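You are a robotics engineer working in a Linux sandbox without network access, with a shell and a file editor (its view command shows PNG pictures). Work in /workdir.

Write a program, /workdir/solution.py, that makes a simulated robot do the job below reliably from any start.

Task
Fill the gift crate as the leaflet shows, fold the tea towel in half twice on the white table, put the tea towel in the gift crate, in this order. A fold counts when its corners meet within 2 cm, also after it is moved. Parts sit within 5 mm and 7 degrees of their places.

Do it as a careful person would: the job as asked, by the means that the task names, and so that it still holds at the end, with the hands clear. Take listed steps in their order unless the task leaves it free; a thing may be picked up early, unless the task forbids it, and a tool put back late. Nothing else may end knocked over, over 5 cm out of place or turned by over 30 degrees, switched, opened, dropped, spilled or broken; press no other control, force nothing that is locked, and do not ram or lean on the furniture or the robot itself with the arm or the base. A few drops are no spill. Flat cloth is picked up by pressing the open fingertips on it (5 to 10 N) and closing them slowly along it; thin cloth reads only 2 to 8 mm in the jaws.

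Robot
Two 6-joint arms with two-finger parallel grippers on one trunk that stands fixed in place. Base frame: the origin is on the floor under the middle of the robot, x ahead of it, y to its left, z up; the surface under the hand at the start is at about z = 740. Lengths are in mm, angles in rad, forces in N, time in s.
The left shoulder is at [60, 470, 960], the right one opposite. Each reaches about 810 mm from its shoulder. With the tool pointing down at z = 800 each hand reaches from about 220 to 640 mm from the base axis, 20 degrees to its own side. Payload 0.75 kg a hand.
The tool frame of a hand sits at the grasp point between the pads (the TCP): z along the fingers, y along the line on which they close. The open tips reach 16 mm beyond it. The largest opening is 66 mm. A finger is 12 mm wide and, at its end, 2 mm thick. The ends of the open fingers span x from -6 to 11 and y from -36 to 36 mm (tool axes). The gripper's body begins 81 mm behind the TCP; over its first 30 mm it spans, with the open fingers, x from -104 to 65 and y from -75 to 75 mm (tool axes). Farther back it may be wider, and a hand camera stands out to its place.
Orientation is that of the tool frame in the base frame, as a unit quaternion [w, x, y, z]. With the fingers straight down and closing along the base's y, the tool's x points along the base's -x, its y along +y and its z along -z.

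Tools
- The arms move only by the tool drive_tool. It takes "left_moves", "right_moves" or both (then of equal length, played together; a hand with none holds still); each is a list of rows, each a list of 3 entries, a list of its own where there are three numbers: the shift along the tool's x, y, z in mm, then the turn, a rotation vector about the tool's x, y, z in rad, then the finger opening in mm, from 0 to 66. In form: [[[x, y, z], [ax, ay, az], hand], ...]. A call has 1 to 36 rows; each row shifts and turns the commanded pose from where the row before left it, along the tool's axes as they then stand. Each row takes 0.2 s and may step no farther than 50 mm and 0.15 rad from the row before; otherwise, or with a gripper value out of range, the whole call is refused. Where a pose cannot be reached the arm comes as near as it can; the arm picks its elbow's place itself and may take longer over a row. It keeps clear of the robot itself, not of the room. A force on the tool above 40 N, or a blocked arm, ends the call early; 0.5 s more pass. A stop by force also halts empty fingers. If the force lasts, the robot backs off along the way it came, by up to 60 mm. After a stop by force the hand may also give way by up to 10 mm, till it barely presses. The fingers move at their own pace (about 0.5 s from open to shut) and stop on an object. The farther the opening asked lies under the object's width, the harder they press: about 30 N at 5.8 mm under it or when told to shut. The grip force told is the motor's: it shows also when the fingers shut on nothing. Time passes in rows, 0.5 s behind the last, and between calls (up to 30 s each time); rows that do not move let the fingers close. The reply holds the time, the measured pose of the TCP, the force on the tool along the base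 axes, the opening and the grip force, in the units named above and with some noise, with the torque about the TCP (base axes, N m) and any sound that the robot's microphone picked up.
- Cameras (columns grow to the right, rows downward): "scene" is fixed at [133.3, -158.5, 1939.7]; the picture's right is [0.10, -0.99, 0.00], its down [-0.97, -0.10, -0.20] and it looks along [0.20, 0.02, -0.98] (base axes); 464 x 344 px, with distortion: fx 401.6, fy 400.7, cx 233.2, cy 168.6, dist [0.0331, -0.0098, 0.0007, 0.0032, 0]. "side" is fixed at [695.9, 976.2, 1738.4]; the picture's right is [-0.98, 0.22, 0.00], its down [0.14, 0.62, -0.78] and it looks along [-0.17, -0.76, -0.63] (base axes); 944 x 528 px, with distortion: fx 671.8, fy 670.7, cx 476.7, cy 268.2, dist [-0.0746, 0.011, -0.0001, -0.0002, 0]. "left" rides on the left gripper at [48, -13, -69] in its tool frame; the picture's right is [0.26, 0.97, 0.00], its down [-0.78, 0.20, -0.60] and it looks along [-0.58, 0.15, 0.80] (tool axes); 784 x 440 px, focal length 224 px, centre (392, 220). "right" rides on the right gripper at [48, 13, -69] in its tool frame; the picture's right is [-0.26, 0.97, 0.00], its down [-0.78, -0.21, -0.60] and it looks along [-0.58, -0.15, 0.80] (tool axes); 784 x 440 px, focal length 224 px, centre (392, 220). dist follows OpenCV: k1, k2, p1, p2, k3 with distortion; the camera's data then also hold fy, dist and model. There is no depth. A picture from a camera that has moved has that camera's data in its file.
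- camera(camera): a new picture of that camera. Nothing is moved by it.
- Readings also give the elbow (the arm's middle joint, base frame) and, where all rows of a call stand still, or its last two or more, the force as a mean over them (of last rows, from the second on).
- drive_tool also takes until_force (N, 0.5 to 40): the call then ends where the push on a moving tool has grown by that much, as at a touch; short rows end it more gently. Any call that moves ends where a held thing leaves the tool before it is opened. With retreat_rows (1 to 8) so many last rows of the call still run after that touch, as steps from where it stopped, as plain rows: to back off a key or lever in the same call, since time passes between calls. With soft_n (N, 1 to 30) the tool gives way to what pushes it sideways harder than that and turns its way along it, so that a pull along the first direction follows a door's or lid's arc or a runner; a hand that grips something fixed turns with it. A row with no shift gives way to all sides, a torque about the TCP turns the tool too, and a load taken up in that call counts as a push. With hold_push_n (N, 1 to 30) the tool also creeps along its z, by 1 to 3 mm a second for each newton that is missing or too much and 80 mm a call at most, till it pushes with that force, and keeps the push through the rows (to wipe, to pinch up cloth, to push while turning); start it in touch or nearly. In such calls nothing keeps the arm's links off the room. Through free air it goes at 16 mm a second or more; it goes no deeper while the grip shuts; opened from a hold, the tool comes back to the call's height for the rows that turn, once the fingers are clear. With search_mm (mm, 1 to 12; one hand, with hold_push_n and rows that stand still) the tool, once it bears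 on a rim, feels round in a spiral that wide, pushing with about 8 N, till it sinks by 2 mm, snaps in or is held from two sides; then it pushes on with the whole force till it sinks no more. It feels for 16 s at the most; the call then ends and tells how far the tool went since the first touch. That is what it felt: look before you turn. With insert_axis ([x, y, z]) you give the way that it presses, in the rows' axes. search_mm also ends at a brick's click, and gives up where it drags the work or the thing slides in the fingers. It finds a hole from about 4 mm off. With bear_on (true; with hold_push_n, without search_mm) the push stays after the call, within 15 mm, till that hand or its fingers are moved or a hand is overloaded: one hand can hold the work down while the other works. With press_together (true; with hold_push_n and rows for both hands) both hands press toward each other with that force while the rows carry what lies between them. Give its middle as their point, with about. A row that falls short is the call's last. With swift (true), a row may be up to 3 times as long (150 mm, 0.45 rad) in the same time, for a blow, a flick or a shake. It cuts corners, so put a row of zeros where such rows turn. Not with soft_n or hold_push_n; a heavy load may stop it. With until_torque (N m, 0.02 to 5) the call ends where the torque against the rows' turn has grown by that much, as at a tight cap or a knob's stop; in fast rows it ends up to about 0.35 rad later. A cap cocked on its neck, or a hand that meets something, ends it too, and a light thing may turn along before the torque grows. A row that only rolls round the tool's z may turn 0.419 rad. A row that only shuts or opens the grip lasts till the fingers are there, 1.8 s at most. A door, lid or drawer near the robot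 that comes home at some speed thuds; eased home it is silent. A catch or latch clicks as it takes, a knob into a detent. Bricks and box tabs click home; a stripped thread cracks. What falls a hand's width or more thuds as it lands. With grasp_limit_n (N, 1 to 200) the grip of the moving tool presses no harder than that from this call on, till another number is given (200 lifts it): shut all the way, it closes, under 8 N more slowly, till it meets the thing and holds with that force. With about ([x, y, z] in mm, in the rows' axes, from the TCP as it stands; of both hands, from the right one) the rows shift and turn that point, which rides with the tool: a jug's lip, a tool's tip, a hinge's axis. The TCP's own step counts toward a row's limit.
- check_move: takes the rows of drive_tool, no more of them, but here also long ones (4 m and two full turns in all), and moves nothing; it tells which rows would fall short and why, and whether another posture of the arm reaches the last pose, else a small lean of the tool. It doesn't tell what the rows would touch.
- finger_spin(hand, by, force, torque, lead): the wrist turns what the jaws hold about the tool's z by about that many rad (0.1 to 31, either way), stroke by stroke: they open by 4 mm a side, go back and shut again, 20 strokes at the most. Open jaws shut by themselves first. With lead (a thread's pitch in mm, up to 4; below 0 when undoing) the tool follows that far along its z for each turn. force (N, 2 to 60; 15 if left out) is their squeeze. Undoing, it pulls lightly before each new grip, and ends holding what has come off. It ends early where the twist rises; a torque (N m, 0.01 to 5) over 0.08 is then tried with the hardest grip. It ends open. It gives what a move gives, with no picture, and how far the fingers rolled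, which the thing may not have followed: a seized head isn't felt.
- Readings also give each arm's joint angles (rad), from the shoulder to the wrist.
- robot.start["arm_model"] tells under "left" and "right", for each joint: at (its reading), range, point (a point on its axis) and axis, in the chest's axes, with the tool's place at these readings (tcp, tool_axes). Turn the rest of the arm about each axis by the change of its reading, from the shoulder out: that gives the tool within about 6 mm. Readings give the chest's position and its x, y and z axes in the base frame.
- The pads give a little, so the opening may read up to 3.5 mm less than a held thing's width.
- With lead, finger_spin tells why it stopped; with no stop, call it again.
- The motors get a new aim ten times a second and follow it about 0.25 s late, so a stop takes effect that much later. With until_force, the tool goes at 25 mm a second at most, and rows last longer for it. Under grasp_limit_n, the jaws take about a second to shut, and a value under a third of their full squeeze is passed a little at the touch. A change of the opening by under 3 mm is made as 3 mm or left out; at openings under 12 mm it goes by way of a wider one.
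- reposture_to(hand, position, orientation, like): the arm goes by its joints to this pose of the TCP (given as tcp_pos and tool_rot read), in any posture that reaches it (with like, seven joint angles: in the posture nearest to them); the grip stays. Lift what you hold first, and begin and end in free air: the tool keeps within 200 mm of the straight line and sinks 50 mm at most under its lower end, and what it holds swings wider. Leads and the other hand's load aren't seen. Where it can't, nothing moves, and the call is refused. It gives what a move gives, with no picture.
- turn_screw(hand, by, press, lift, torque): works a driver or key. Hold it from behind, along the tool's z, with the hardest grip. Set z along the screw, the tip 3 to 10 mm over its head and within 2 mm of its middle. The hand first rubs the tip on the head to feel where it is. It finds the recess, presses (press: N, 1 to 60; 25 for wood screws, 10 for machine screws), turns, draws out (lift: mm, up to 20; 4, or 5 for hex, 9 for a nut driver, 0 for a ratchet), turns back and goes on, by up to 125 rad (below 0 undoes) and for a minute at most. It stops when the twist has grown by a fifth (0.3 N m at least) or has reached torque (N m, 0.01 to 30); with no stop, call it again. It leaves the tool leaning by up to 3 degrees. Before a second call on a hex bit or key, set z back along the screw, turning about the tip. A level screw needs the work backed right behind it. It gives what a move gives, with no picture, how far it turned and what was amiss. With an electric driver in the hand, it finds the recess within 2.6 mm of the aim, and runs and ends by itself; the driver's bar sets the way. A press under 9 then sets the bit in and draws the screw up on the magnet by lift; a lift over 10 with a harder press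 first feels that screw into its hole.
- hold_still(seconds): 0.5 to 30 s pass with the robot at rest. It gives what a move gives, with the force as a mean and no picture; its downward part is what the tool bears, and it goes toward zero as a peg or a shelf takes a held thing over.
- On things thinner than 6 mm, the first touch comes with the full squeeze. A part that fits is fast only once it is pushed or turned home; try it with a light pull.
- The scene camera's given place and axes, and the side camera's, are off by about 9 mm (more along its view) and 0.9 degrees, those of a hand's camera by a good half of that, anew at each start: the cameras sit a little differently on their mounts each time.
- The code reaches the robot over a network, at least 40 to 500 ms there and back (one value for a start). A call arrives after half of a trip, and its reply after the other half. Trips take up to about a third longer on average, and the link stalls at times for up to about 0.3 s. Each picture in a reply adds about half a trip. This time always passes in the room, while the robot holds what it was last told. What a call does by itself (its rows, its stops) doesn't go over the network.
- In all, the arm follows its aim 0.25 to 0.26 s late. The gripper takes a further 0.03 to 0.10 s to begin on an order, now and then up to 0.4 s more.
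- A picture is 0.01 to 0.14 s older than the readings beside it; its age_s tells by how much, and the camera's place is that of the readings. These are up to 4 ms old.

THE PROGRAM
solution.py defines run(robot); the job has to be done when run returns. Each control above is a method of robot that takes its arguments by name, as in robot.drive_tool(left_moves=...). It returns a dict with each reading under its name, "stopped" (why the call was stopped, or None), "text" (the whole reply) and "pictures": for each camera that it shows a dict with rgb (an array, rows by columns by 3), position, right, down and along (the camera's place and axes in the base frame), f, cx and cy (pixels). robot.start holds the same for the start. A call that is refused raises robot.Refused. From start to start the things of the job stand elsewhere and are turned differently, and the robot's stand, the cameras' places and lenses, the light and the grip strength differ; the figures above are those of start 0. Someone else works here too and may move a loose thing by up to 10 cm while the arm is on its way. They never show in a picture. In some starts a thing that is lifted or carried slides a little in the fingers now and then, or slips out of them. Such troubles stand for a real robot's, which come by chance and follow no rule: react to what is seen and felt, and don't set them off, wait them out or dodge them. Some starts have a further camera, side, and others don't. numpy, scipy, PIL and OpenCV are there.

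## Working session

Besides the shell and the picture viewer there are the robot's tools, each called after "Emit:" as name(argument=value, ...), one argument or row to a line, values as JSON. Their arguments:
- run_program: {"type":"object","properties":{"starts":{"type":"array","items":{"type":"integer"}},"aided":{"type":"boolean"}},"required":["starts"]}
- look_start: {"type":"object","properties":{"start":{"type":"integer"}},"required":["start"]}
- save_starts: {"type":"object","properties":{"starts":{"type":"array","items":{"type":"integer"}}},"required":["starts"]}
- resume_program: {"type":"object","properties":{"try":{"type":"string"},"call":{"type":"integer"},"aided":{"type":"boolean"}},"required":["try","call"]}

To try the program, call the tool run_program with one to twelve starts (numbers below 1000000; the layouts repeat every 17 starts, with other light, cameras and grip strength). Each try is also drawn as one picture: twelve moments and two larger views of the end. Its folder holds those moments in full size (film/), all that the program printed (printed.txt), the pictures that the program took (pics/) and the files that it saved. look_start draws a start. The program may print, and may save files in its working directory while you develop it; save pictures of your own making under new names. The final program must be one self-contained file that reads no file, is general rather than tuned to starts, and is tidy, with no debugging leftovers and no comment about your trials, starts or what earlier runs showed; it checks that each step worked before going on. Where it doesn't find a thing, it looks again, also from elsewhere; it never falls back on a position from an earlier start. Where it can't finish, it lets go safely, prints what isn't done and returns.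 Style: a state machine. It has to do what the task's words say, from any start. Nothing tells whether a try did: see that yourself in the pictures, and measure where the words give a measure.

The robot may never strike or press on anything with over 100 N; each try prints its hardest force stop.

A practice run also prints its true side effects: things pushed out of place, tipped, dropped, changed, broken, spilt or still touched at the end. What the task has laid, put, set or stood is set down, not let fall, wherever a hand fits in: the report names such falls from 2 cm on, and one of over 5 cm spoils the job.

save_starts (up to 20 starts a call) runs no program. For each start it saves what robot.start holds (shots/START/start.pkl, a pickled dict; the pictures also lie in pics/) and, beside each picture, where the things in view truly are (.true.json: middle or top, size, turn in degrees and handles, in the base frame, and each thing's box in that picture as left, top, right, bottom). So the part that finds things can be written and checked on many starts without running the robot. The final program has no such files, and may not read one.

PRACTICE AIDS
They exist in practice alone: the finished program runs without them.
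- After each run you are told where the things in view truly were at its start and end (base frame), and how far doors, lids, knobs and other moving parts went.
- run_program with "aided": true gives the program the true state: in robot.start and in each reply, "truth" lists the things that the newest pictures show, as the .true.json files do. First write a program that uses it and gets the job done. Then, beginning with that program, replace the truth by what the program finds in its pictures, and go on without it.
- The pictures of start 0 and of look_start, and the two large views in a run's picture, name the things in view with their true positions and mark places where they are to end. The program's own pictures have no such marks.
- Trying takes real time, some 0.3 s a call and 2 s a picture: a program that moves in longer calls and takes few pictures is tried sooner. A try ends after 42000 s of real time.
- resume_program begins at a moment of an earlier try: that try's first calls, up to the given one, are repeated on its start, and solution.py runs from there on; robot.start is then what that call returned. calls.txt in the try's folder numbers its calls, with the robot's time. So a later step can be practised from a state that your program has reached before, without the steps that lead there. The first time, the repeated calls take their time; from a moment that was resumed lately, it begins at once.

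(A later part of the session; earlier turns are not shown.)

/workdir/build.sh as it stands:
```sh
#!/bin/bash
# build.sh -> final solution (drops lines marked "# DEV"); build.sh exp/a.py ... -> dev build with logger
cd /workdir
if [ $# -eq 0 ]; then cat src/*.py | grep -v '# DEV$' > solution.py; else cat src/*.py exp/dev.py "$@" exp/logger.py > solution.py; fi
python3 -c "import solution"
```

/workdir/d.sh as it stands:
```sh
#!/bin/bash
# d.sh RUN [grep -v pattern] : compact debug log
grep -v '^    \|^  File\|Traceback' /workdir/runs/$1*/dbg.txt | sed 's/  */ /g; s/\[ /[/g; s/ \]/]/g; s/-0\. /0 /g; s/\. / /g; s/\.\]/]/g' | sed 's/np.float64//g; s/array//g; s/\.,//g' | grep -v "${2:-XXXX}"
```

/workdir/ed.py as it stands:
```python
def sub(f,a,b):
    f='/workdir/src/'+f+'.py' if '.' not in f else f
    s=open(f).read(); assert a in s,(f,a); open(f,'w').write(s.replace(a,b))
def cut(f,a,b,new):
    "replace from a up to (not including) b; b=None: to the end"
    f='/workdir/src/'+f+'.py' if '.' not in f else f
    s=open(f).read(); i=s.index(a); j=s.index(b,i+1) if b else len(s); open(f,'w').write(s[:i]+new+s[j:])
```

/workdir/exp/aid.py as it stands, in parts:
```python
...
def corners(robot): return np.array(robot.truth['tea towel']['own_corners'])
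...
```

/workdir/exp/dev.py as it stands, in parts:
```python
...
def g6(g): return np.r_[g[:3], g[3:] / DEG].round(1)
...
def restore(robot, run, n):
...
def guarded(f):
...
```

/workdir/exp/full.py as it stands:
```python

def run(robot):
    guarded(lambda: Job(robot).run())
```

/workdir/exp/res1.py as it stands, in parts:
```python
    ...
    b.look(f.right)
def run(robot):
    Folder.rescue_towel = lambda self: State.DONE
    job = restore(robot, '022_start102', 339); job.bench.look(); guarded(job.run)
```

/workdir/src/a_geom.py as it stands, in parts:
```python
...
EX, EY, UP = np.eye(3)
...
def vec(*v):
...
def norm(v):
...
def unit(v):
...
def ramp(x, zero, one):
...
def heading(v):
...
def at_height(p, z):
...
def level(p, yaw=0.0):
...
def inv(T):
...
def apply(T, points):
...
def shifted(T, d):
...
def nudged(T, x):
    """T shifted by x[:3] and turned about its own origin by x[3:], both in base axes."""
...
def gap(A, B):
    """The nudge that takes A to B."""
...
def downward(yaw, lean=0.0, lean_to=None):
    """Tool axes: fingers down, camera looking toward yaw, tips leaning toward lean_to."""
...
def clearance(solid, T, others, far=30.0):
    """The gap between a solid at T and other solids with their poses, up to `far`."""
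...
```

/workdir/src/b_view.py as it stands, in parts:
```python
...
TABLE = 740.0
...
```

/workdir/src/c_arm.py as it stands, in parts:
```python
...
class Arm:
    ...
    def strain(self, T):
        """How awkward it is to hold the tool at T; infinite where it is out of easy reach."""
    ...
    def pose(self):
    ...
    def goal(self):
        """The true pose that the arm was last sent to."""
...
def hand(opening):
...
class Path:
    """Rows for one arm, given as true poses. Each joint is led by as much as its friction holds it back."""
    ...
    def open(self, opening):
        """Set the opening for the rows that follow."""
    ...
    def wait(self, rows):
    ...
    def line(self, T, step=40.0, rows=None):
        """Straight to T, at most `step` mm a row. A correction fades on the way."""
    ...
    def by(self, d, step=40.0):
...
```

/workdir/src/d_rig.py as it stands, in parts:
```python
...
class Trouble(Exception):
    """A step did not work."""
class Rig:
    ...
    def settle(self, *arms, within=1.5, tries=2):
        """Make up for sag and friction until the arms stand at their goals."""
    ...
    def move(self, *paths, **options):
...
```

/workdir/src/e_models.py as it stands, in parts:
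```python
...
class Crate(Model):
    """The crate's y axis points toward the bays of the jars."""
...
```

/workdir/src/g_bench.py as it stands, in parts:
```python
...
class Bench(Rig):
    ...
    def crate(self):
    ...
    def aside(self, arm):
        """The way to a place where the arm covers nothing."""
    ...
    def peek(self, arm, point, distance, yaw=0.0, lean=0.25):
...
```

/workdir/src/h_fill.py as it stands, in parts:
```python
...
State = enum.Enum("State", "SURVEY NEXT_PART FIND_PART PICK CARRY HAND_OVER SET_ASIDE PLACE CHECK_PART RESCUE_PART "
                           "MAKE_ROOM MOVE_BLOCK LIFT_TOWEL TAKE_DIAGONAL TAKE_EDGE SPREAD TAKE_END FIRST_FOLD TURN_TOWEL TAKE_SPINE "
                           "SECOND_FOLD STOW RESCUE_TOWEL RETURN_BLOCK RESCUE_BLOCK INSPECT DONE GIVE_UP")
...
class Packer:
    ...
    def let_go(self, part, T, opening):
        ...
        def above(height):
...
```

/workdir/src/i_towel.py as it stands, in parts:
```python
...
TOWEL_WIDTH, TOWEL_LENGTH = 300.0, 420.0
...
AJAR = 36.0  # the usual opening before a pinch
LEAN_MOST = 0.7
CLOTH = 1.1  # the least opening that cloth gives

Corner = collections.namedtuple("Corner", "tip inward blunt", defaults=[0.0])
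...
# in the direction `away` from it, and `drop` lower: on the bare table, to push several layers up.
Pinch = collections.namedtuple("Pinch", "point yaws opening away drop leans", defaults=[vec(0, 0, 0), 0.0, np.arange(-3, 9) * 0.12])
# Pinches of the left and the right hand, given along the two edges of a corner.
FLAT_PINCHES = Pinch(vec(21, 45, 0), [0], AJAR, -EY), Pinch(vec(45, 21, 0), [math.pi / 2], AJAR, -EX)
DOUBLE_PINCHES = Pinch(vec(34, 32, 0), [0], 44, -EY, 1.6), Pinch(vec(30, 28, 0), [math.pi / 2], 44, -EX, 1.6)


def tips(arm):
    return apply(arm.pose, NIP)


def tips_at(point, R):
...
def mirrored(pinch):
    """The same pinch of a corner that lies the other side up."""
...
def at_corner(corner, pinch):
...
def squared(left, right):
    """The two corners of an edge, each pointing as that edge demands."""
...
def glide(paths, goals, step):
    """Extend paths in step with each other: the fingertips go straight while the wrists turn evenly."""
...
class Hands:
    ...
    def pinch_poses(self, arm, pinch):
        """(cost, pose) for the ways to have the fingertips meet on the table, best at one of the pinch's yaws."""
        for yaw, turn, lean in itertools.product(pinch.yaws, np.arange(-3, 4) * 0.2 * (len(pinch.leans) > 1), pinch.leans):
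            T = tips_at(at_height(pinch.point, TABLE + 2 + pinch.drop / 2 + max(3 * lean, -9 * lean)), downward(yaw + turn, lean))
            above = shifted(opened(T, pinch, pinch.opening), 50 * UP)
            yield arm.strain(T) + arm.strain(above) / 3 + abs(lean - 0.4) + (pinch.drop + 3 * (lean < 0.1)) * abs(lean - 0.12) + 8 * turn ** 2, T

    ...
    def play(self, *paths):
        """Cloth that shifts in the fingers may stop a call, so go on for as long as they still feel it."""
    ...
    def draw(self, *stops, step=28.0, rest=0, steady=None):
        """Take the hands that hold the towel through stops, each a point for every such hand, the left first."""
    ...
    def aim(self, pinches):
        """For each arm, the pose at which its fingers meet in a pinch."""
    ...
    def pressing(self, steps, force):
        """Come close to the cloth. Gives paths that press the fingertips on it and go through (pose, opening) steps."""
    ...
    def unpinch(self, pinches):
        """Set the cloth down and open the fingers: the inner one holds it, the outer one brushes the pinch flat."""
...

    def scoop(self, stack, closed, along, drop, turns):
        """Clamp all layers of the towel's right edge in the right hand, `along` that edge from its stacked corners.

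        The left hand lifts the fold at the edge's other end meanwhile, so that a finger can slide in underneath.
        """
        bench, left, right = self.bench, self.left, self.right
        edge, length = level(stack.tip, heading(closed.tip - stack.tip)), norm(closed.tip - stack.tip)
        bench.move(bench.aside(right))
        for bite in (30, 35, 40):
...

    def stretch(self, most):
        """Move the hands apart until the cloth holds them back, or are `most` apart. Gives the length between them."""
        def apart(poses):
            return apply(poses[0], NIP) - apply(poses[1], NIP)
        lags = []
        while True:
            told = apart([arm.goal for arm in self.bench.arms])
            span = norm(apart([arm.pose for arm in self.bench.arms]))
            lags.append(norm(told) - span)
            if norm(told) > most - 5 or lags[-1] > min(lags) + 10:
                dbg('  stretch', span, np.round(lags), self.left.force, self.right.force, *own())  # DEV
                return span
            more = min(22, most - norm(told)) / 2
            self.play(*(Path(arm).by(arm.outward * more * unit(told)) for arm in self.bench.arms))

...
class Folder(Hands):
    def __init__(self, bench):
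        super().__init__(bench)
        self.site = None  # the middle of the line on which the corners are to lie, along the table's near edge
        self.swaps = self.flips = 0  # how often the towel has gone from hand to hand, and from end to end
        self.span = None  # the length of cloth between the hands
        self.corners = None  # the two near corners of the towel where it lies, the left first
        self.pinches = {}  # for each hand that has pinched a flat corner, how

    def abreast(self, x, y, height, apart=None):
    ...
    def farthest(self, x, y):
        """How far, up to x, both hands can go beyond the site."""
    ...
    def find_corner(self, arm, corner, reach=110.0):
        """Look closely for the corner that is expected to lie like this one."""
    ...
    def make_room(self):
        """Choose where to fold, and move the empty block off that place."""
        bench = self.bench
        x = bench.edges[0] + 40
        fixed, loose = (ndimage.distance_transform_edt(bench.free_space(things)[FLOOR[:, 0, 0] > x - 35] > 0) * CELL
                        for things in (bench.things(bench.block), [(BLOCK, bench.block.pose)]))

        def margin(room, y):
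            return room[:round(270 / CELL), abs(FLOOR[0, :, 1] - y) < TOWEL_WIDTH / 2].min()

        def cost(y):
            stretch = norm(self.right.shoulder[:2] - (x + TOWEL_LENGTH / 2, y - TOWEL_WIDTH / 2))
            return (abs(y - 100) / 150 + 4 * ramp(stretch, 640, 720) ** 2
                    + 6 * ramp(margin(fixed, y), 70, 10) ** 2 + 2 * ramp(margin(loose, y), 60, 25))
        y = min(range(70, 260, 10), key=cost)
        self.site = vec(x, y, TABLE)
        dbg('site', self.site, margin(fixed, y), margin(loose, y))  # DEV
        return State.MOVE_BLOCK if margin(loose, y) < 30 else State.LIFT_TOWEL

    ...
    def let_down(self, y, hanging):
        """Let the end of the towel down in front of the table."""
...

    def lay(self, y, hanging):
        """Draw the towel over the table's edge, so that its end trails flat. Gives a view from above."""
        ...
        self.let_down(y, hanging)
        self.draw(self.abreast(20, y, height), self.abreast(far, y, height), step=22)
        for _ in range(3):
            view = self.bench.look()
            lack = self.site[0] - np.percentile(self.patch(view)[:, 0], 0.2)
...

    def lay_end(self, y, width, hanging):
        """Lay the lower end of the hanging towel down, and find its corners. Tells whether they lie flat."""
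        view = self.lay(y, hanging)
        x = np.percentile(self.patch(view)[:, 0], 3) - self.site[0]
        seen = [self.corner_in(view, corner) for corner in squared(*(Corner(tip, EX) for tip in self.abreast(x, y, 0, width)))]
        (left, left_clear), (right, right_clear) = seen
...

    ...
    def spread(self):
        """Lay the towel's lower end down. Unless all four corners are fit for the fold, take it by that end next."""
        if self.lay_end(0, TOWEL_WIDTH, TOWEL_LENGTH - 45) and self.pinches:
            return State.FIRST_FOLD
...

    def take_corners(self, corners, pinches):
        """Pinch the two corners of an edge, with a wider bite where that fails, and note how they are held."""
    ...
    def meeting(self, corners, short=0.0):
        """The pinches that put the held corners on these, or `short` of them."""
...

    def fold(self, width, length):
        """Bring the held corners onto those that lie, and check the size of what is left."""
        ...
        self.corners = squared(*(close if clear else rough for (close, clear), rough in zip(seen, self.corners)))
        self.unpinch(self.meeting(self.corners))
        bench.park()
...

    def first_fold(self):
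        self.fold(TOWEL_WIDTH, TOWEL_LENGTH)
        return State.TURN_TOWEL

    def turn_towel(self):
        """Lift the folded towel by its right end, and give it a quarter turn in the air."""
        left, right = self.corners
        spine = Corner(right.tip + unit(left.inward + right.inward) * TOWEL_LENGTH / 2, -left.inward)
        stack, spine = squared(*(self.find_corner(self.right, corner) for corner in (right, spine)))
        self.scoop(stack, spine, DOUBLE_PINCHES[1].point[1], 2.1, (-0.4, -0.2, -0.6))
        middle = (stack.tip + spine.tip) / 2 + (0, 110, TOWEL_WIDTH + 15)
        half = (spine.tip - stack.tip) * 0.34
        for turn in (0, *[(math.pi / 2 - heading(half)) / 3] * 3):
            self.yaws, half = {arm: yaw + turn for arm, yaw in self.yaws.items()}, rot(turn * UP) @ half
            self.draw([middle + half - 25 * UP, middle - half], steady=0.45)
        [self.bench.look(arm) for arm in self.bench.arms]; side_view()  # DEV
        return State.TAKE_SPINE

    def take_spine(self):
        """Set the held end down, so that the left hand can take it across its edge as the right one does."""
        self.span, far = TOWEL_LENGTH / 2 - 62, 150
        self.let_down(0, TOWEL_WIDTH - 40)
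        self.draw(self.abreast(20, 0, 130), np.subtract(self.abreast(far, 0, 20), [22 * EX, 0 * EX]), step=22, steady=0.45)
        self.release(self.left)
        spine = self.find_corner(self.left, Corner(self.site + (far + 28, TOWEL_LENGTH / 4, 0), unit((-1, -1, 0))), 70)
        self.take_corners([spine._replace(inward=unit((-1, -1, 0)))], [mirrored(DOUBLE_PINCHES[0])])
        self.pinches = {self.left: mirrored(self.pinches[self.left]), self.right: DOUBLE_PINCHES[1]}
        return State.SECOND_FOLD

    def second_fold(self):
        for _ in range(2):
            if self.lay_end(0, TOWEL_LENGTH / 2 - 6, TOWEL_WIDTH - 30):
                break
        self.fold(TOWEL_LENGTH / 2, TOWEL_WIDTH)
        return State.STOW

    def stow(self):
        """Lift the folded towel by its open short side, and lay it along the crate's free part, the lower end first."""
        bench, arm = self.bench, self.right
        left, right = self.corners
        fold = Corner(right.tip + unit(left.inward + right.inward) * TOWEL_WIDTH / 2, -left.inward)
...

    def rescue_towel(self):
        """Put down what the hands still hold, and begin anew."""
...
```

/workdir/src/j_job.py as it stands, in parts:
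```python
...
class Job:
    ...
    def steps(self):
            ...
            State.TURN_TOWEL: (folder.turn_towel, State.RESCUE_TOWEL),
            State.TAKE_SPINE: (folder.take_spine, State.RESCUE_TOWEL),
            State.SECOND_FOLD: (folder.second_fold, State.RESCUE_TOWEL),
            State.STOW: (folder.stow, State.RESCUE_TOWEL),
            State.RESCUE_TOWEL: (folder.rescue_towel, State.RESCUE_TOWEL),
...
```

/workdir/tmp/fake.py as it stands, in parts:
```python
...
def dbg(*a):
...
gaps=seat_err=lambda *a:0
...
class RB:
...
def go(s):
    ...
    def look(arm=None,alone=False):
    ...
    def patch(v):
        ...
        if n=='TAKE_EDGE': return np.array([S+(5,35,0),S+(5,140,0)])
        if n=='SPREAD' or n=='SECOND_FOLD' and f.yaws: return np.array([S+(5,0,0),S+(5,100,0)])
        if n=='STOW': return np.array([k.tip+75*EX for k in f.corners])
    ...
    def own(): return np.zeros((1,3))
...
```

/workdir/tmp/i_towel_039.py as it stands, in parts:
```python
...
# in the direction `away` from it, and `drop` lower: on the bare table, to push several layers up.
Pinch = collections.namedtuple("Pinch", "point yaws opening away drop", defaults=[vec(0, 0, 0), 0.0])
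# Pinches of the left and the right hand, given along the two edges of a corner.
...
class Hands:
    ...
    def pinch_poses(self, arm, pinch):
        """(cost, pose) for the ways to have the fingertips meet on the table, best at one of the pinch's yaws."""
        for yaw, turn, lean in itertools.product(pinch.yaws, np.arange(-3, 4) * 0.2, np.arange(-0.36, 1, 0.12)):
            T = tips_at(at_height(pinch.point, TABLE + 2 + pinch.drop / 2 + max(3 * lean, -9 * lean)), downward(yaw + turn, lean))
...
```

Emit:
resume_program(
  try="022_start102",
  call=339,
  aided=true,
)

```text
start 102: the program ran to its end; ended at 759 s after 76 calls; force stops 1, the hardest at 50 N; side effects: none; picture: runs/041_start102/film.png
truly, at the start (base frame, mm): gift crate middle [435.0, -477.0, 760.0], turned 89.0 degrees; crate divider middle [405.0, 265.0, 767.0], turned -156.0 degrees; rhubarb sauce jar middle [480.0, -222.0, 768.0], turned 139.0 degrees; chia jam jar middle [489.0, -75.0, 768.0], turned 174.0 degrees; maple syrup jar middle [676.0, -356.0, 768.0], turned -68.0 degrees; chutney jar middle [568.0, -186.0, 768.0], turned 53.0 degrees; jam spoon middle [516.0, 164.0, 804.0], turned -68.0 degrees; syrup dipper middle [537.0, 112.0, 800.0], turned -68.0 degrees; tea towel middle [377.0, 31.0, 761.0], its own corners [[489.0, 39.0, 741.0], [388.0, 41.0, 741.0], [265.0, -34.0, 741.0], [336.0, 56.0, 791.0]], 18% lying open; white table top [530.0, -100.0, 740.0], turned 90.0 degrees; gift crate top [465.0, -477.0, 746.0], turned -91.0 degrees; slotted block middle [405.0, 265.0, 749.0], turned -66.0 degrees
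truly, at the end (base frame, mm): gift crate middle [434.0, -483.0, 760.0], turned 90.0 degrees; crate divider middle [366.0, -484.0, 767.0], turned 90.0 degrees; rhubarb sauce jar middle [334.0, -550.0, 774.0], turned 112.0 degrees; chia jam jar middle [333.0, -496.0, 774.0], turned -5.0 degrees; maple syrup jar middle [335.0, -441.0, 774.0], turned 143.0 degrees; chutney jar middle [335.0, -385.0, 774.0], turned -21.0 degrees; jam spoon middle [347.0, -590.0, 798.0], turned 90.0 degrees; syrup dipper middle [318.0, -590.0, 795.0], turned -138.0 degrees; tea towel middle [472.0, -460.0, 761.0], its own corners [[524.0, -585.0, 748.0], [517.0, -411.0, 783.0], [434.0, -360.0, 747.0], [458.0, -336.0, 746.0]], 24% lying open; white table top [530.0, -100.0, 740.0], turned 90.0 degrees; gift crate top [464.0, -483.0, 746.0], turned -90.0 degrees; slotted block middle [405.0, 265.0, 749.0], turned -65.0 degrees
truly, parts that move: light switch rocker turns from -7 (shut) to 7 (open) degrees: 7 at the start, 7 to 7 on the way, 7 at the end
began 09:41:54
The crate is filled, and the folded towel lies in it.
ended 09:58:39 real 1004 cpu 7 sim 758.9
```

```bash
cd /workdir; ./d.sh 041 ' off \|route' | sed -n '/FOLDED/,$p' | cut -c1-250; python3 show.py 041_start102 4 0.6 16-99
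```

```text
[13 639s] FOLDED [251 -100 741] [278 193 743] [274 187 743] [254 -102 744] [4, 7, 294, 289, 287, 295]
[15 642s] sides [211.5299072265625, 306.8323669433594]
[15 642s] == TURN_TOWEL
[15 642s] shove [(1.9), (0.3), (1.6), 99, 99, 99]
[15 642s] shove [(0.6), (1.3), 99, 99, 99, 99]
[21 661s] shoved (([7.8, 3.4, 0.3, -0.4, -0.5, 1.3]), ([-1.7, 5.8, 6.6])) (([0.9, -1.7, -0.7, 0.6, 0.3, -0.6]), ([-5.2, -3.8, 7.9])) [543 -194 741] [249 -166 744] [257 -171 742] [546 -191 744] [5, 9, 295, 289, 286, 298]
[24 666s] TURNED [543 -194 741] [250 -167 744] [258 -172 742] [547 -191 744] [5, 9, 294, 289, 285, 297]
[26 670s] corner left True [271 28] -50 7 true [-21 -195 4]
[28 673s] corner right True [256 -172] 41 5 true [2 0 2]
[28 673s] aim ('left', ([303 -4 744]), -94, 28) ('right', ([292 -146 744]), 86, 21)
[33 683s] pressed (7.0, 9.7, ([-8 -5 -0]), 10) (2.8, 11.1, ([-6 5 -0]), 11) [540 -185 741] [278 -148 767] [277 -159 767] [543 -181 744]
[36 686s] lifted [4.2, 2.4] [539 -185 741] [286 -152 799] [288 -164 799] [543 -181 744]
[37 690s] drew [4.2, 2.4] [213 16 848] [211 -127 849] | [419 -167 741] [205 -133 872] [208 -145 873] [423 -163 744]
[38 690s] far 433.0
[38 690s] corner None True [437 38] -140 6 true [-14 -201 4]
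[38 690s] corner None True [424 -168] 129 8 true [-5 1 1]
[39 693s] drew [4.2, 2.4] [345 6 801] [344 -135 802] | [419 -168 741] [338 -144 824] [339 -157 824] [423 -163 744]
[39 693s] aim ('left', ([383 11 744]), -94, 28) ('right', ([374 -137 744]), 86, 21)
[41 695s] corner left True [443 39] -136 5 true [-18 -202 4]
[42 695s] corner right True [427 -170] 125 8 true [-2 7 4]
[42 695s] aim ('left', ([407 12 744]), -94, 28) ('right', ([396 -140 744]), 86, 21)
[42 695s] aim ('left', ([407 12 744]), -94, 28) ('right', ([396 -140 744]), 86, 21)
[47 702s] opened [1 -1.6 3.3 -0.2 0.1 -0] [-0.7 3.4 3.9 0.5 -0.2 -0.3] [437 -167 741] [389 -142 773] [430 -170 744] [445 -162 744] [9, 57, 62, 17, 8, 66]
[50 705s] FOLDED [437 -167 741] [429 -162 748] [431 -170 744] [445 -162 744] [9, 9, 11, 16, 7, 16]
[53 711s] BRUSHED [437 -167 741] [429 -162 748] [431 -170 744] [445 -162 744] [9, 9, 11, 16, 7, 16]
[56 717s] BRUSHED [437 -167 741] [429 -163 748] [431 -170 744] [445 -162 744] [9, 8, 11, 16, 7, 16]
[57 721s] == STOW
[59 722s] corner right True [443 -170] 127 9 true [-6 3 1]
[59 722s] aim ('right', ([385 -127 745]), -4, 14)
[63 730s] STOP stopped in row 12 (right hand): the force on the tool passed its limit at 50 N (the readings are from after the stop); the commanded pose is now the measured one
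[63 730s] pressed (41.6, 0.0, ([-2 -29 -1]), 0) [438 -173 741] [430 -170 748] [433 -176 744] [446 -169 744]
[65 733s] lifted [8.8] [434 -161 741] [421 -150 790] [432 -163 748] [445 -156 744]
[66 738s] slid 8.8 [388 -63 1045] | [428 -158 863] [424 -86 1066] [450 -173 741] [435 -171 741] [122, 337, 215, 15, 124, 336]
[70 748s] drew [8.8] [488 -580 978] | [536 -607 781] [519 -601 977] [439 -361 747] [457 -340 748]
[72 754s] slid 8.8 [487 -405 771] | [522 -579 748] [516 -420 787] [439 -361 747] [456 -334 752] [253, 104, 163, 32, 233, 110]
[76 759s] STOWED [-103 -83 8] [71 -77 43] [122 6 7] [146 -19 6] [257, 103, 177, 33, 242, 102]
```

View /workdir/tmp/a.png

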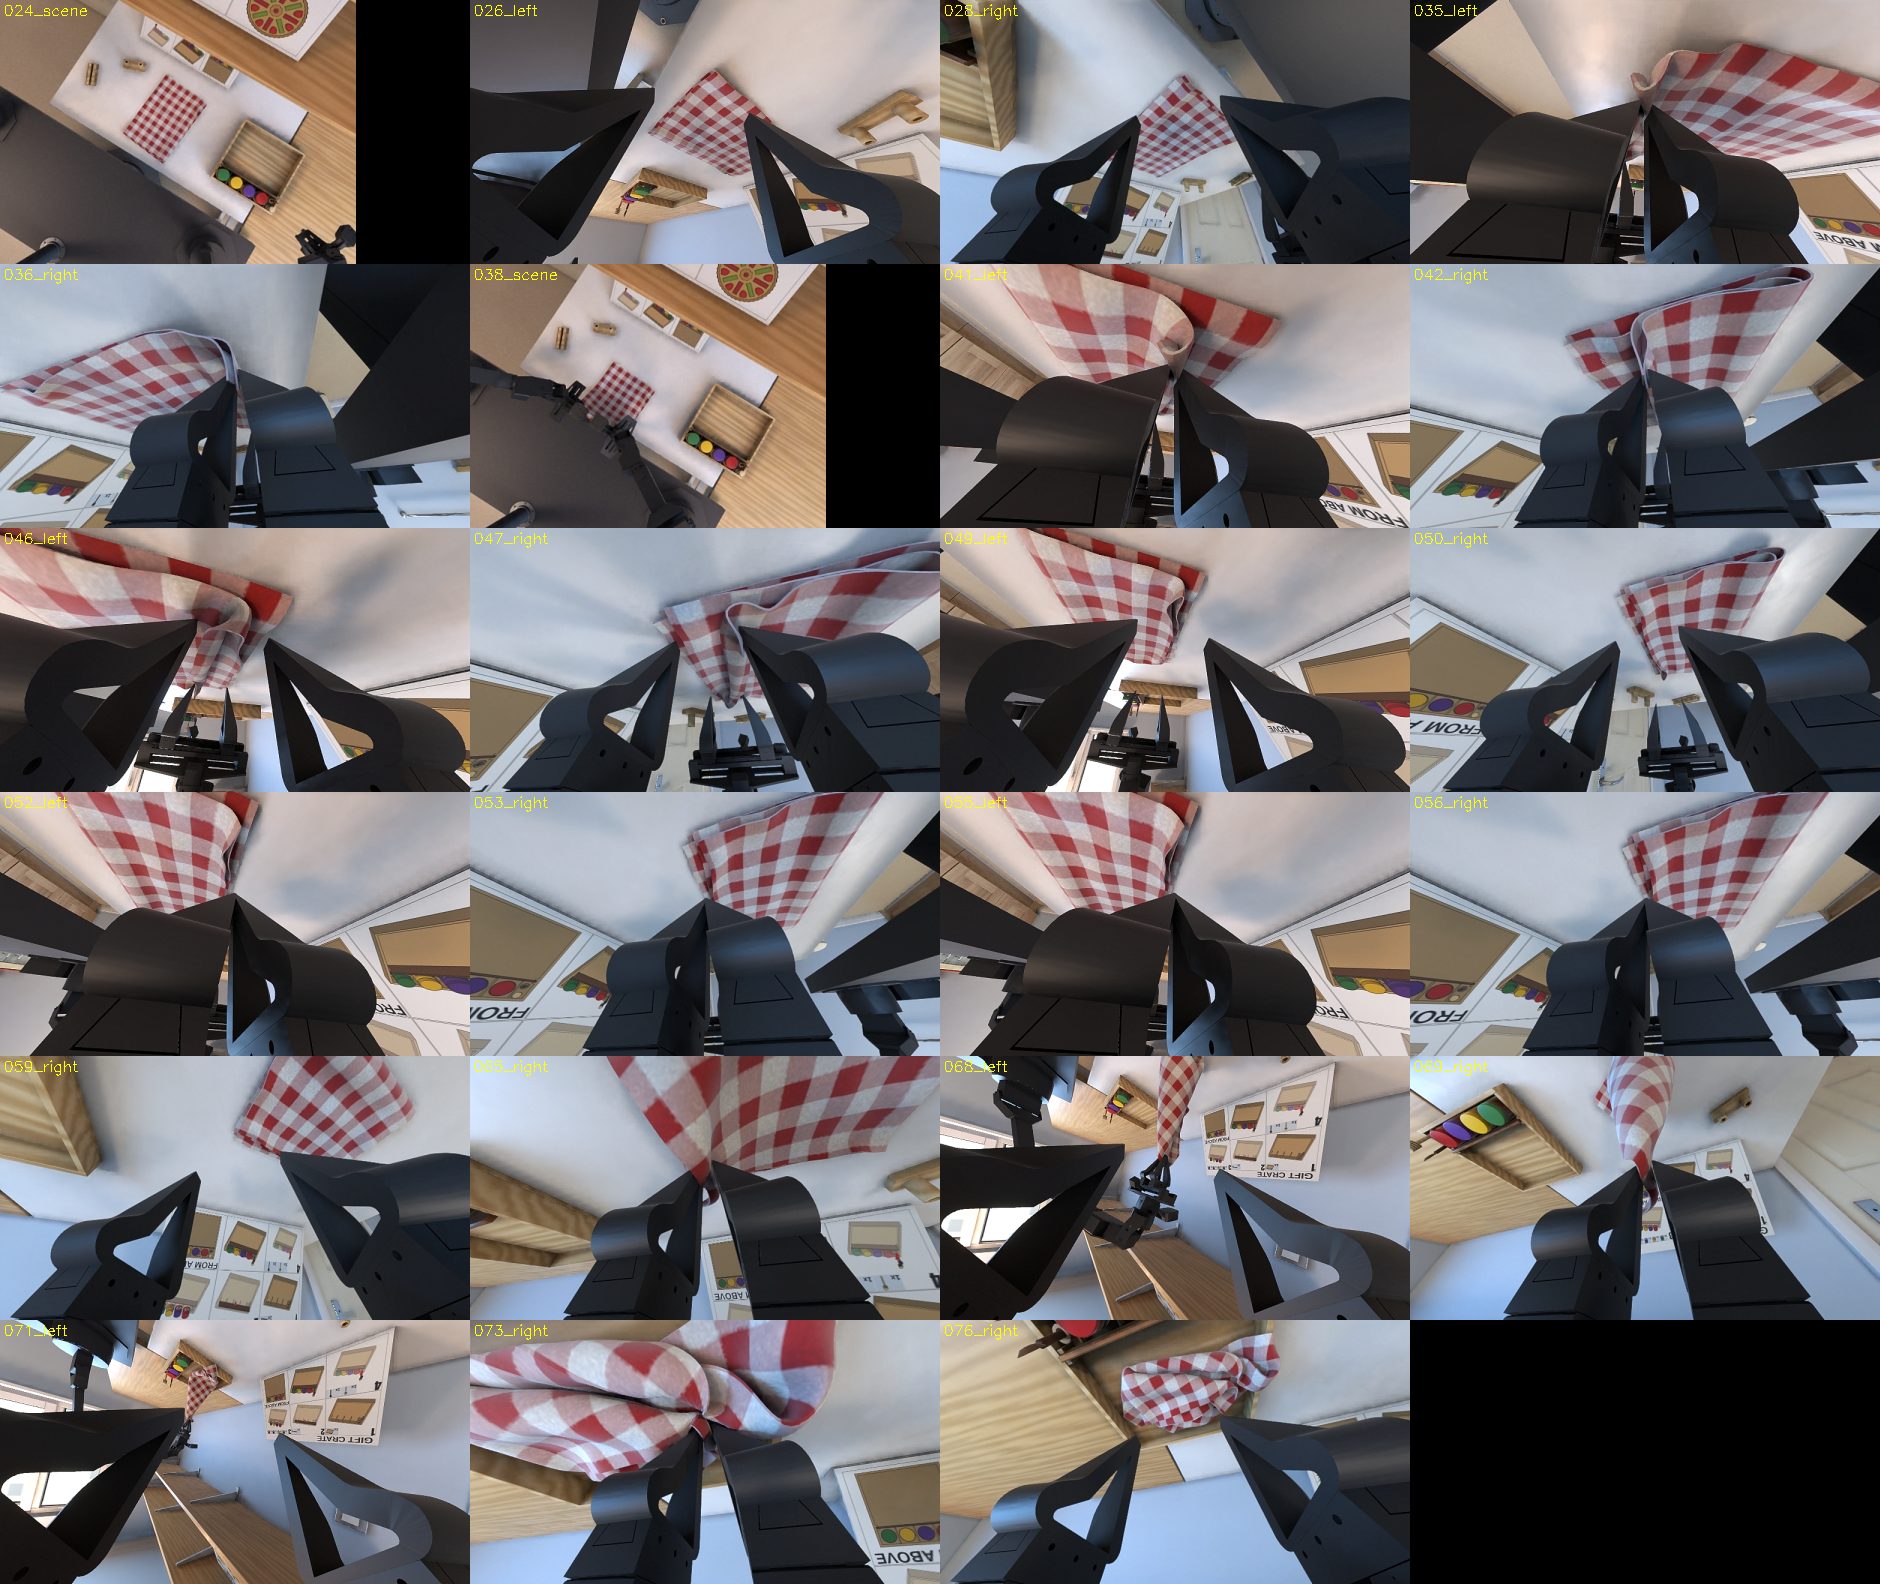

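```bash
cd /workdir
cat > tmp/e.py <<'E'
from ed import *
sub('i_towel',"LEAN_MOST = 0.7\n","")
sub('i_towel','"point yaws opening away drop leans", defaults=[vec(0, 0, 0), 0.0, np.arange(-3, 9) * 0.12])','"point yaws opening away drop", defaults=[vec(0, 0, 0), 0.0])')
sub('i_towel',"np.arange(-3, 4) * 0.2 * (len(pinch.leans) > 1), pinch.leans):","np.arange(-3, 4) * 0.2, np.arange(-0.36, 1, 0.12)):")
cut('i_towel',"DOUBLE_PINCHES =","\n\n\ndef tips(",'''DOUBLE_PINCHES = Pinch(vec(34, 30, 0), [math.pi / 2], 48, -EX, 1.6), Pinch(vec(28, 34, 0), [0], 48, -EY, 1.6)
FOURFOLD_PINCH = Pinch(vec(70, 38, 0), [0], 54, -EY, 3.2)''')
cut('i_towel',"    def scoop(","    def stretch(",'''    def unroll(self, pinches):
        """Set down an edge that is rolled back in the fingers, and nudge it so that it springs open."""
        goals = {arm: shifted(T, 6 * UP) for arm, T in self.aim(pinches).items()}
        self.play(*glide([Path(arm) for arm in goals], goals, 8))
        self.bench.settle(*goals, tries=1)
        self.yaws = {}
        [self.bench.look(arm) for arm in goals]; dbg('  set', *[g6(gap(arm.goal, arm.pose)) for arm in goals], *own(), gaps())  # DEV
        self.play(*(Path(arm).open(18).by(7 * pinch.away).wait(1).by(7 * UP).by(20 * pinch.away + 12 * UP, 8).by(45 * UP, 15)
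                    for arm, pinch in pinches.items()))
        [self.bench.look(arm) for arm in goals]; dbg('FOLDED', *own(), gaps())  # DEV

    def shove(self, places, spots):
        """Slide the flat towel through some places, with each hand's fingertips pressed on a spot of it."""
        half_way = (heading(places[0][:3, 0]) + heading(places[-1][:3, 0])) / 2
        track = places[:1]
        for place in places[1:]:
            begin, way = track[-1], gap(track[-1], place)
            rows = math.ceil(norm(way * (1, 1, 1, 0, 0, 130)) / 11)
            track += [nudged(begin, way * (i + 1) / rows) for i in range(rows)]

        def touching(arm, place, spot):
            point = apply(place, spot)
            reach = at_height(point - arm.shoulder, 0)
            lean = 0.12 + 0.75 * ramp(norm(reach), 470, 730)
            return tips_at(point, downward(heading(place[:3, 0]) - half_way - 0.85 * arm.outward, lean, heading(reach)))
        steps = {arm: [(touching(arm, place, spot), 0) for place in track] for arm, spot in zip(self.bench.arms, spots)}
        dbg('  shove', *[max(arm.strain(T) for T, _ in steps[arm]) for arm in steps], min(clearance(hand(0), A, [(hand(0), B)], 60) for (A, _), (B, _) in zip(*steps.values())))  # DEV
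        for arm, stops in steps.items():
            self.bench.go(arm, shifted(stops[0][0], 55 * UP), 0)
        self.play(*(path.line(steps[path.arm][-1][0], 10).by(50 * UP, 12) for path in self.pressing(steps, 4.0)))
        dbg('SHOVED', *own(), gaps())  # DEV

''')
cut('i_towel',"    def lay(self","        for _ in range(3):\n            view = self.bench.look()",'''    def lay(self, y, hanging, from_the_air=True):
        """Draw the towel over the table's edge, so that its end trails flat. Gives a view from above."""
        far = self.farthest(0.8 * hanging, y)
        height = hanging * (math.sqrt(0.02 + 1.35 * (1 - far / hanging)) - 0.14)
        if from_the_air:
            self.let_down(y, hanging)
        self.draw(*[self.abreast(20, y, height)] * from_the_air, self.abreast(far, y, height), step=22)
''')
sub('i_towel','''    def lay_end(self, y, width, hanging):
        """Lay the lower end of the hanging towel down, and find its corners. Tells whether they lie flat."""
        view = self.lay(y, hanging)
''','''    def find_end(self, view, width):
        """Find the corners of the end that trails over the table. Tells whether they lie flat."""
''')
sub('i_towel',"self.abreast(x, y, 0, width)))]","self.abreast(x, 0, 0, width)))]")
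sub('i_towel',"self.lay_end(0, TOWEL_WIDTH, TOWEL_LENGTH - 45)","self.find_end(self.lay(0, TOWEL_LENGTH - 45), TOWEL_WIDTH)")
sub('i_towel',"def fold(self, width, length):","def fold(self, width, length, let_go):")
sub('i_towel',"        self.unpinch(self.meeting(self.corners))","        let_go(self.meeting(self.corners))")
cut('i_towel',"    def first_fold(","    def rescue_towel",'''    def first_fold(self):
        self.fold(TOWEL_WIDTH, TOWEL_LENGTH, self.unpinch)
        return State.TURN_TOWEL

    def placed(self, depth):
        """The pose of the towel's middle, with x pointing from its near corners to the fold."""
        left, right = self.corners
        ahead = unit(left.inward + right.inward)
        return level((left.tip + right.tip + depth * ahead) / 2, heading(ahead))

    def far_corners(self, middle, width):
        """The corners at the ends of the far edge with this middle, the left first."""
        return [Corner(middle + side * width / 2 * EY, unit((-1, -side, 0))) for side in (1, -1)]

    def turn_towel(self):
        """Give the folded towel a quarter turn on the table, and take it by its far end."""
        bench, begin = self.bench, self.placed(TOWEL_LENGTH / 2)
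        self.site = vec(bench.edges[0] + 22, self.pivot[1], TABLE)
        middle = self.site + 75 * EX
        self.shove([begin, pose(self.pivot, begin[:3, :3]), level(self.pivot, math.pi / 2), level(middle, math.pi / 2)],
                   [vec(70, 90, 4), vec(-70, -90, 4)])
        left, right = map(self.find_corner, bench.arms, self.far_corners(middle + TOWEL_WIDTH / 2 * EX, TOWEL_LENGTH / 2))
        self.take_corners(squared(right, left)[::-1], DOUBLE_PINCHES)
        self.pinches = {arm: mirrored(pinch) for arm, pinch in self.pinches.items()}
        return State.SECOND_FOLD

    def second_fold(self):
        self.find_end(self.lay(0, TOWEL_WIDTH - 30, from_the_air=False), TOWEL_LENGTH / 2 - 6)
        self.fold(TOWEL_LENGTH / 2, TOWEL_WIDTH, self.unroll)
        return State.TAKE_FOLDED

    def take_folded(self):
        """Turn the towel back, so that its closed short side lies far, and take it by the middle of that side."""
        bench, arm = self.bench, self.right
        middle = self.site + 85 * EX
        self.shove([self.placed(TOWEL_WIDTH / 2), level(middle + 20 * EX, -0.7), level(middle, -math.pi / 2)],
                   [vec(-50, 72, 7), vec(50, -72, 7)])
        far = self.far_corners(middle + TOWEL_LENGTH / 2 * EX, TOWEL_WIDTH / 2)
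        left, right = (self.find_corner(looker, corner, 70) for looker, corner in zip(bench.arms, far))
        bench.move(bench.aside(self.left))
        self.pinch({arm: at_corner(squared(right, left)[0], FOURFOLD_PINCH)})
        if not self.yaws:
            raise Trouble("the fingers do not catch it")
        return State.STOW

    def stow(self):
        """Let the towel's end hang outside the crate, and draw it over the rim into the free part."""
        bench, arm = self.bench, self.right
        middle, ahead = apply(bench.crate, (0, (Crate.SLOT - 3 - Crate.INNER) / 2, Crate.FLOOR)), bench.crate[:3, 0]
        ahead = ahead * np.sign(ahead @ (1, -1, 0))
        wall, lean = middle - Crate.INNER * ahead, math.acos(-arm.goal[2, 2])

        def lead(*points, **options):
            self.draw(*([point] for point in points), steady=lean, **options)
        lead(*(tips(arm) + way for way in ((-15, 0, 45), (-80, 0, 140), (-90, -40, 280))), step=18)
        bench.peek(self.left, tips(arm) - 90 * UP, 380, lean=0.9); dbg('HUNG', gaps())  # DEV
        self.yaws[arm] = heading(ahead) + math.pi / 2
        lead(wall - 45 * ahead + 310 * UP, wall - 45 * ahead + 250 * UP, step=22, rest=3)
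        bench.look(self.left)  # DEV
        lead(*(wall + s * ahead + z * UP for s, z in ((-45, 194), (20, 175), (80, 120))), step=14)
        bench.look(self.left); dbg('HALF', gaps())  # DEV
        lead(*(wall + s * ahead + z * UP for s, z in ((140, 65), (175, 35), (192, 12))), step=14)
        bench.look(arm); dbg('LAID', gaps())  # DEV
        self.yaws = {}
        self.play(Path(arm).open(20).by(8 * ahead).open(AJAR).by(8 * ahead).wait(1).by(24 * UP, 8).by(60 * UP, 20))
        bench.peek(arm, apply(bench.crate, (0, -30, 0)), 260); dbg('STOWED', *apply(inv(bench.crate), own()).round(), gaps())  # DEV
        return State.INSPECT

''')
sub('i_towel',"        self.swaps = self.flips = 0","        self.pivot = None  # where its middle is while it is turned\n        self.swaps = self.flips = 0")
sub('i_towel',"        self.site = vec(x, y, TABLE)\n","        self.site = vec(x, y, TABLE)\n        self.pivot = vec(x + 100, -50, TABLE)\n")
sub('j_job',"            State.TAKE_SPINE: (folder.take_spine, State.RESCUE_TOWEL),\n","")
sub('j_job',"            State.STOW:","            State.TAKE_FOLDED: (folder.take_folded, State.RESCUE_TOWEL),\n            State.STOW:")
sub('h_fill',"TAKE_SPINE ","");sub('h_fill',"SECOND_FOLD ","SECOND_FOLD TAKE_FOLDED ")
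open('exp/res1.py','w').write('''
def run(robot):
    Folder.rescue_towel = lambda self: State.DONE
    job = restore(robot, '022_start102', 339); job.folder.pivot = vec(360, -50, TABLE); job.bench.look(); guarded(job.run)
''')
E
PYTHONPATH=. python3 tmp/e.py; ./build.sh exp/full.py; python3 tmp/fake.py -t -v 0 2>&1 | sed -n '/== TURN/,/RESCUE/p' | grep -v 'hit.*\[\]\| off ' | head -50; ./build.sh exp/res1.py
```

```text
   == TURN_TOWEL
     shove 0.3513892520188883 0.2107648691792732 23.79339561806053
   SHOVED [0. 0. 0.] 0
     route left [191, 129, 147, 105, 12]
     aim ('left', array([433.,  25., 744.]), -90, 28) ('right', array([ 433., -127.,  744.]), 90, 21)
   HIT TURN_TOWEL -5 None
     pressed (2, 0.1, array([ -4.,   8., -19.]), 0) (2, 0.1, array([ -4.,  -5., -15.]), 1) [0. 0. 0.]
     lifted [2, 2] [0. 0. 0.]
   == SECOND_FOLD
     drew [2, 2] [458.  26. 848.] [ 458. -126.  848.] | [0. 0. 0.]
     laid 216.0 107.5994497926316 -5.0
     drew [2, 2] [337.  26. 795.] [ 337. -126.  795.] | [0. 0. 0.]
     aim ('left', array([299.,  22., 744.]), -90, 21) ('right', array([ 299., -124.,  744.]), 101, 28)
     aim ('left', array([281.,  22., 744.]), -90, 14) ('right', array([ 281., -124.,  745.]), 101, 34)
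     set [ 0.  0.  0.  0. -0.  0.] [ 0. -0.  0.  0.  0. -0.] [0. 0. 0.] 0
   FOLDED [0. 0. 0.] 0
     sides [150.0, 204.0]
   == TAKE_FOLDED
     shove 0.4167412906911955 0.1231984878241211 4.259814870046654
   SHOVED [0. 0. 0.] 0
     aim ('right', array([499., -55., 745.]), 79, 28)
   HIT TAKE_FOLDED -7 None
     pressed (2, 0.1, array([ -6.,  -8., -20.]), 1) [0. 0. 0.]
     lifted [2] [0. 0. 0.]
   == STOW
     drew [2] [ 409.  -95. 1055.] | [0. 0. 0.]
   HUNG 0
     drew [2] [ 468. -308.  996.] | [0. 0. 0.]
     drew [2] [ 466. -433.  866.] | [0. 0. 0.]
   HALF 0
     drew [2] [ 464. -545.  758.] | [0. 0. 0.]
   LAID 0
   STOWED [ 469.  443. -740.] 0
   == INSPECT
   inspect 1 [ 469.34  443.26 -740.  ] [ 469.34  443.26 -740.  ] [0, 0, 0, 0, 0, 0, 0]
   == RETURN_BLOCK
   block to [405. 265. 740.]
   pick block left [ 3. -0.  8.]/30/w44
     closed 44 [ 0.  0. -0.  0. -0. -0.]
The crate is filled, and the folded towel lies in it.
0 DONE sim 275 cpu 14
```

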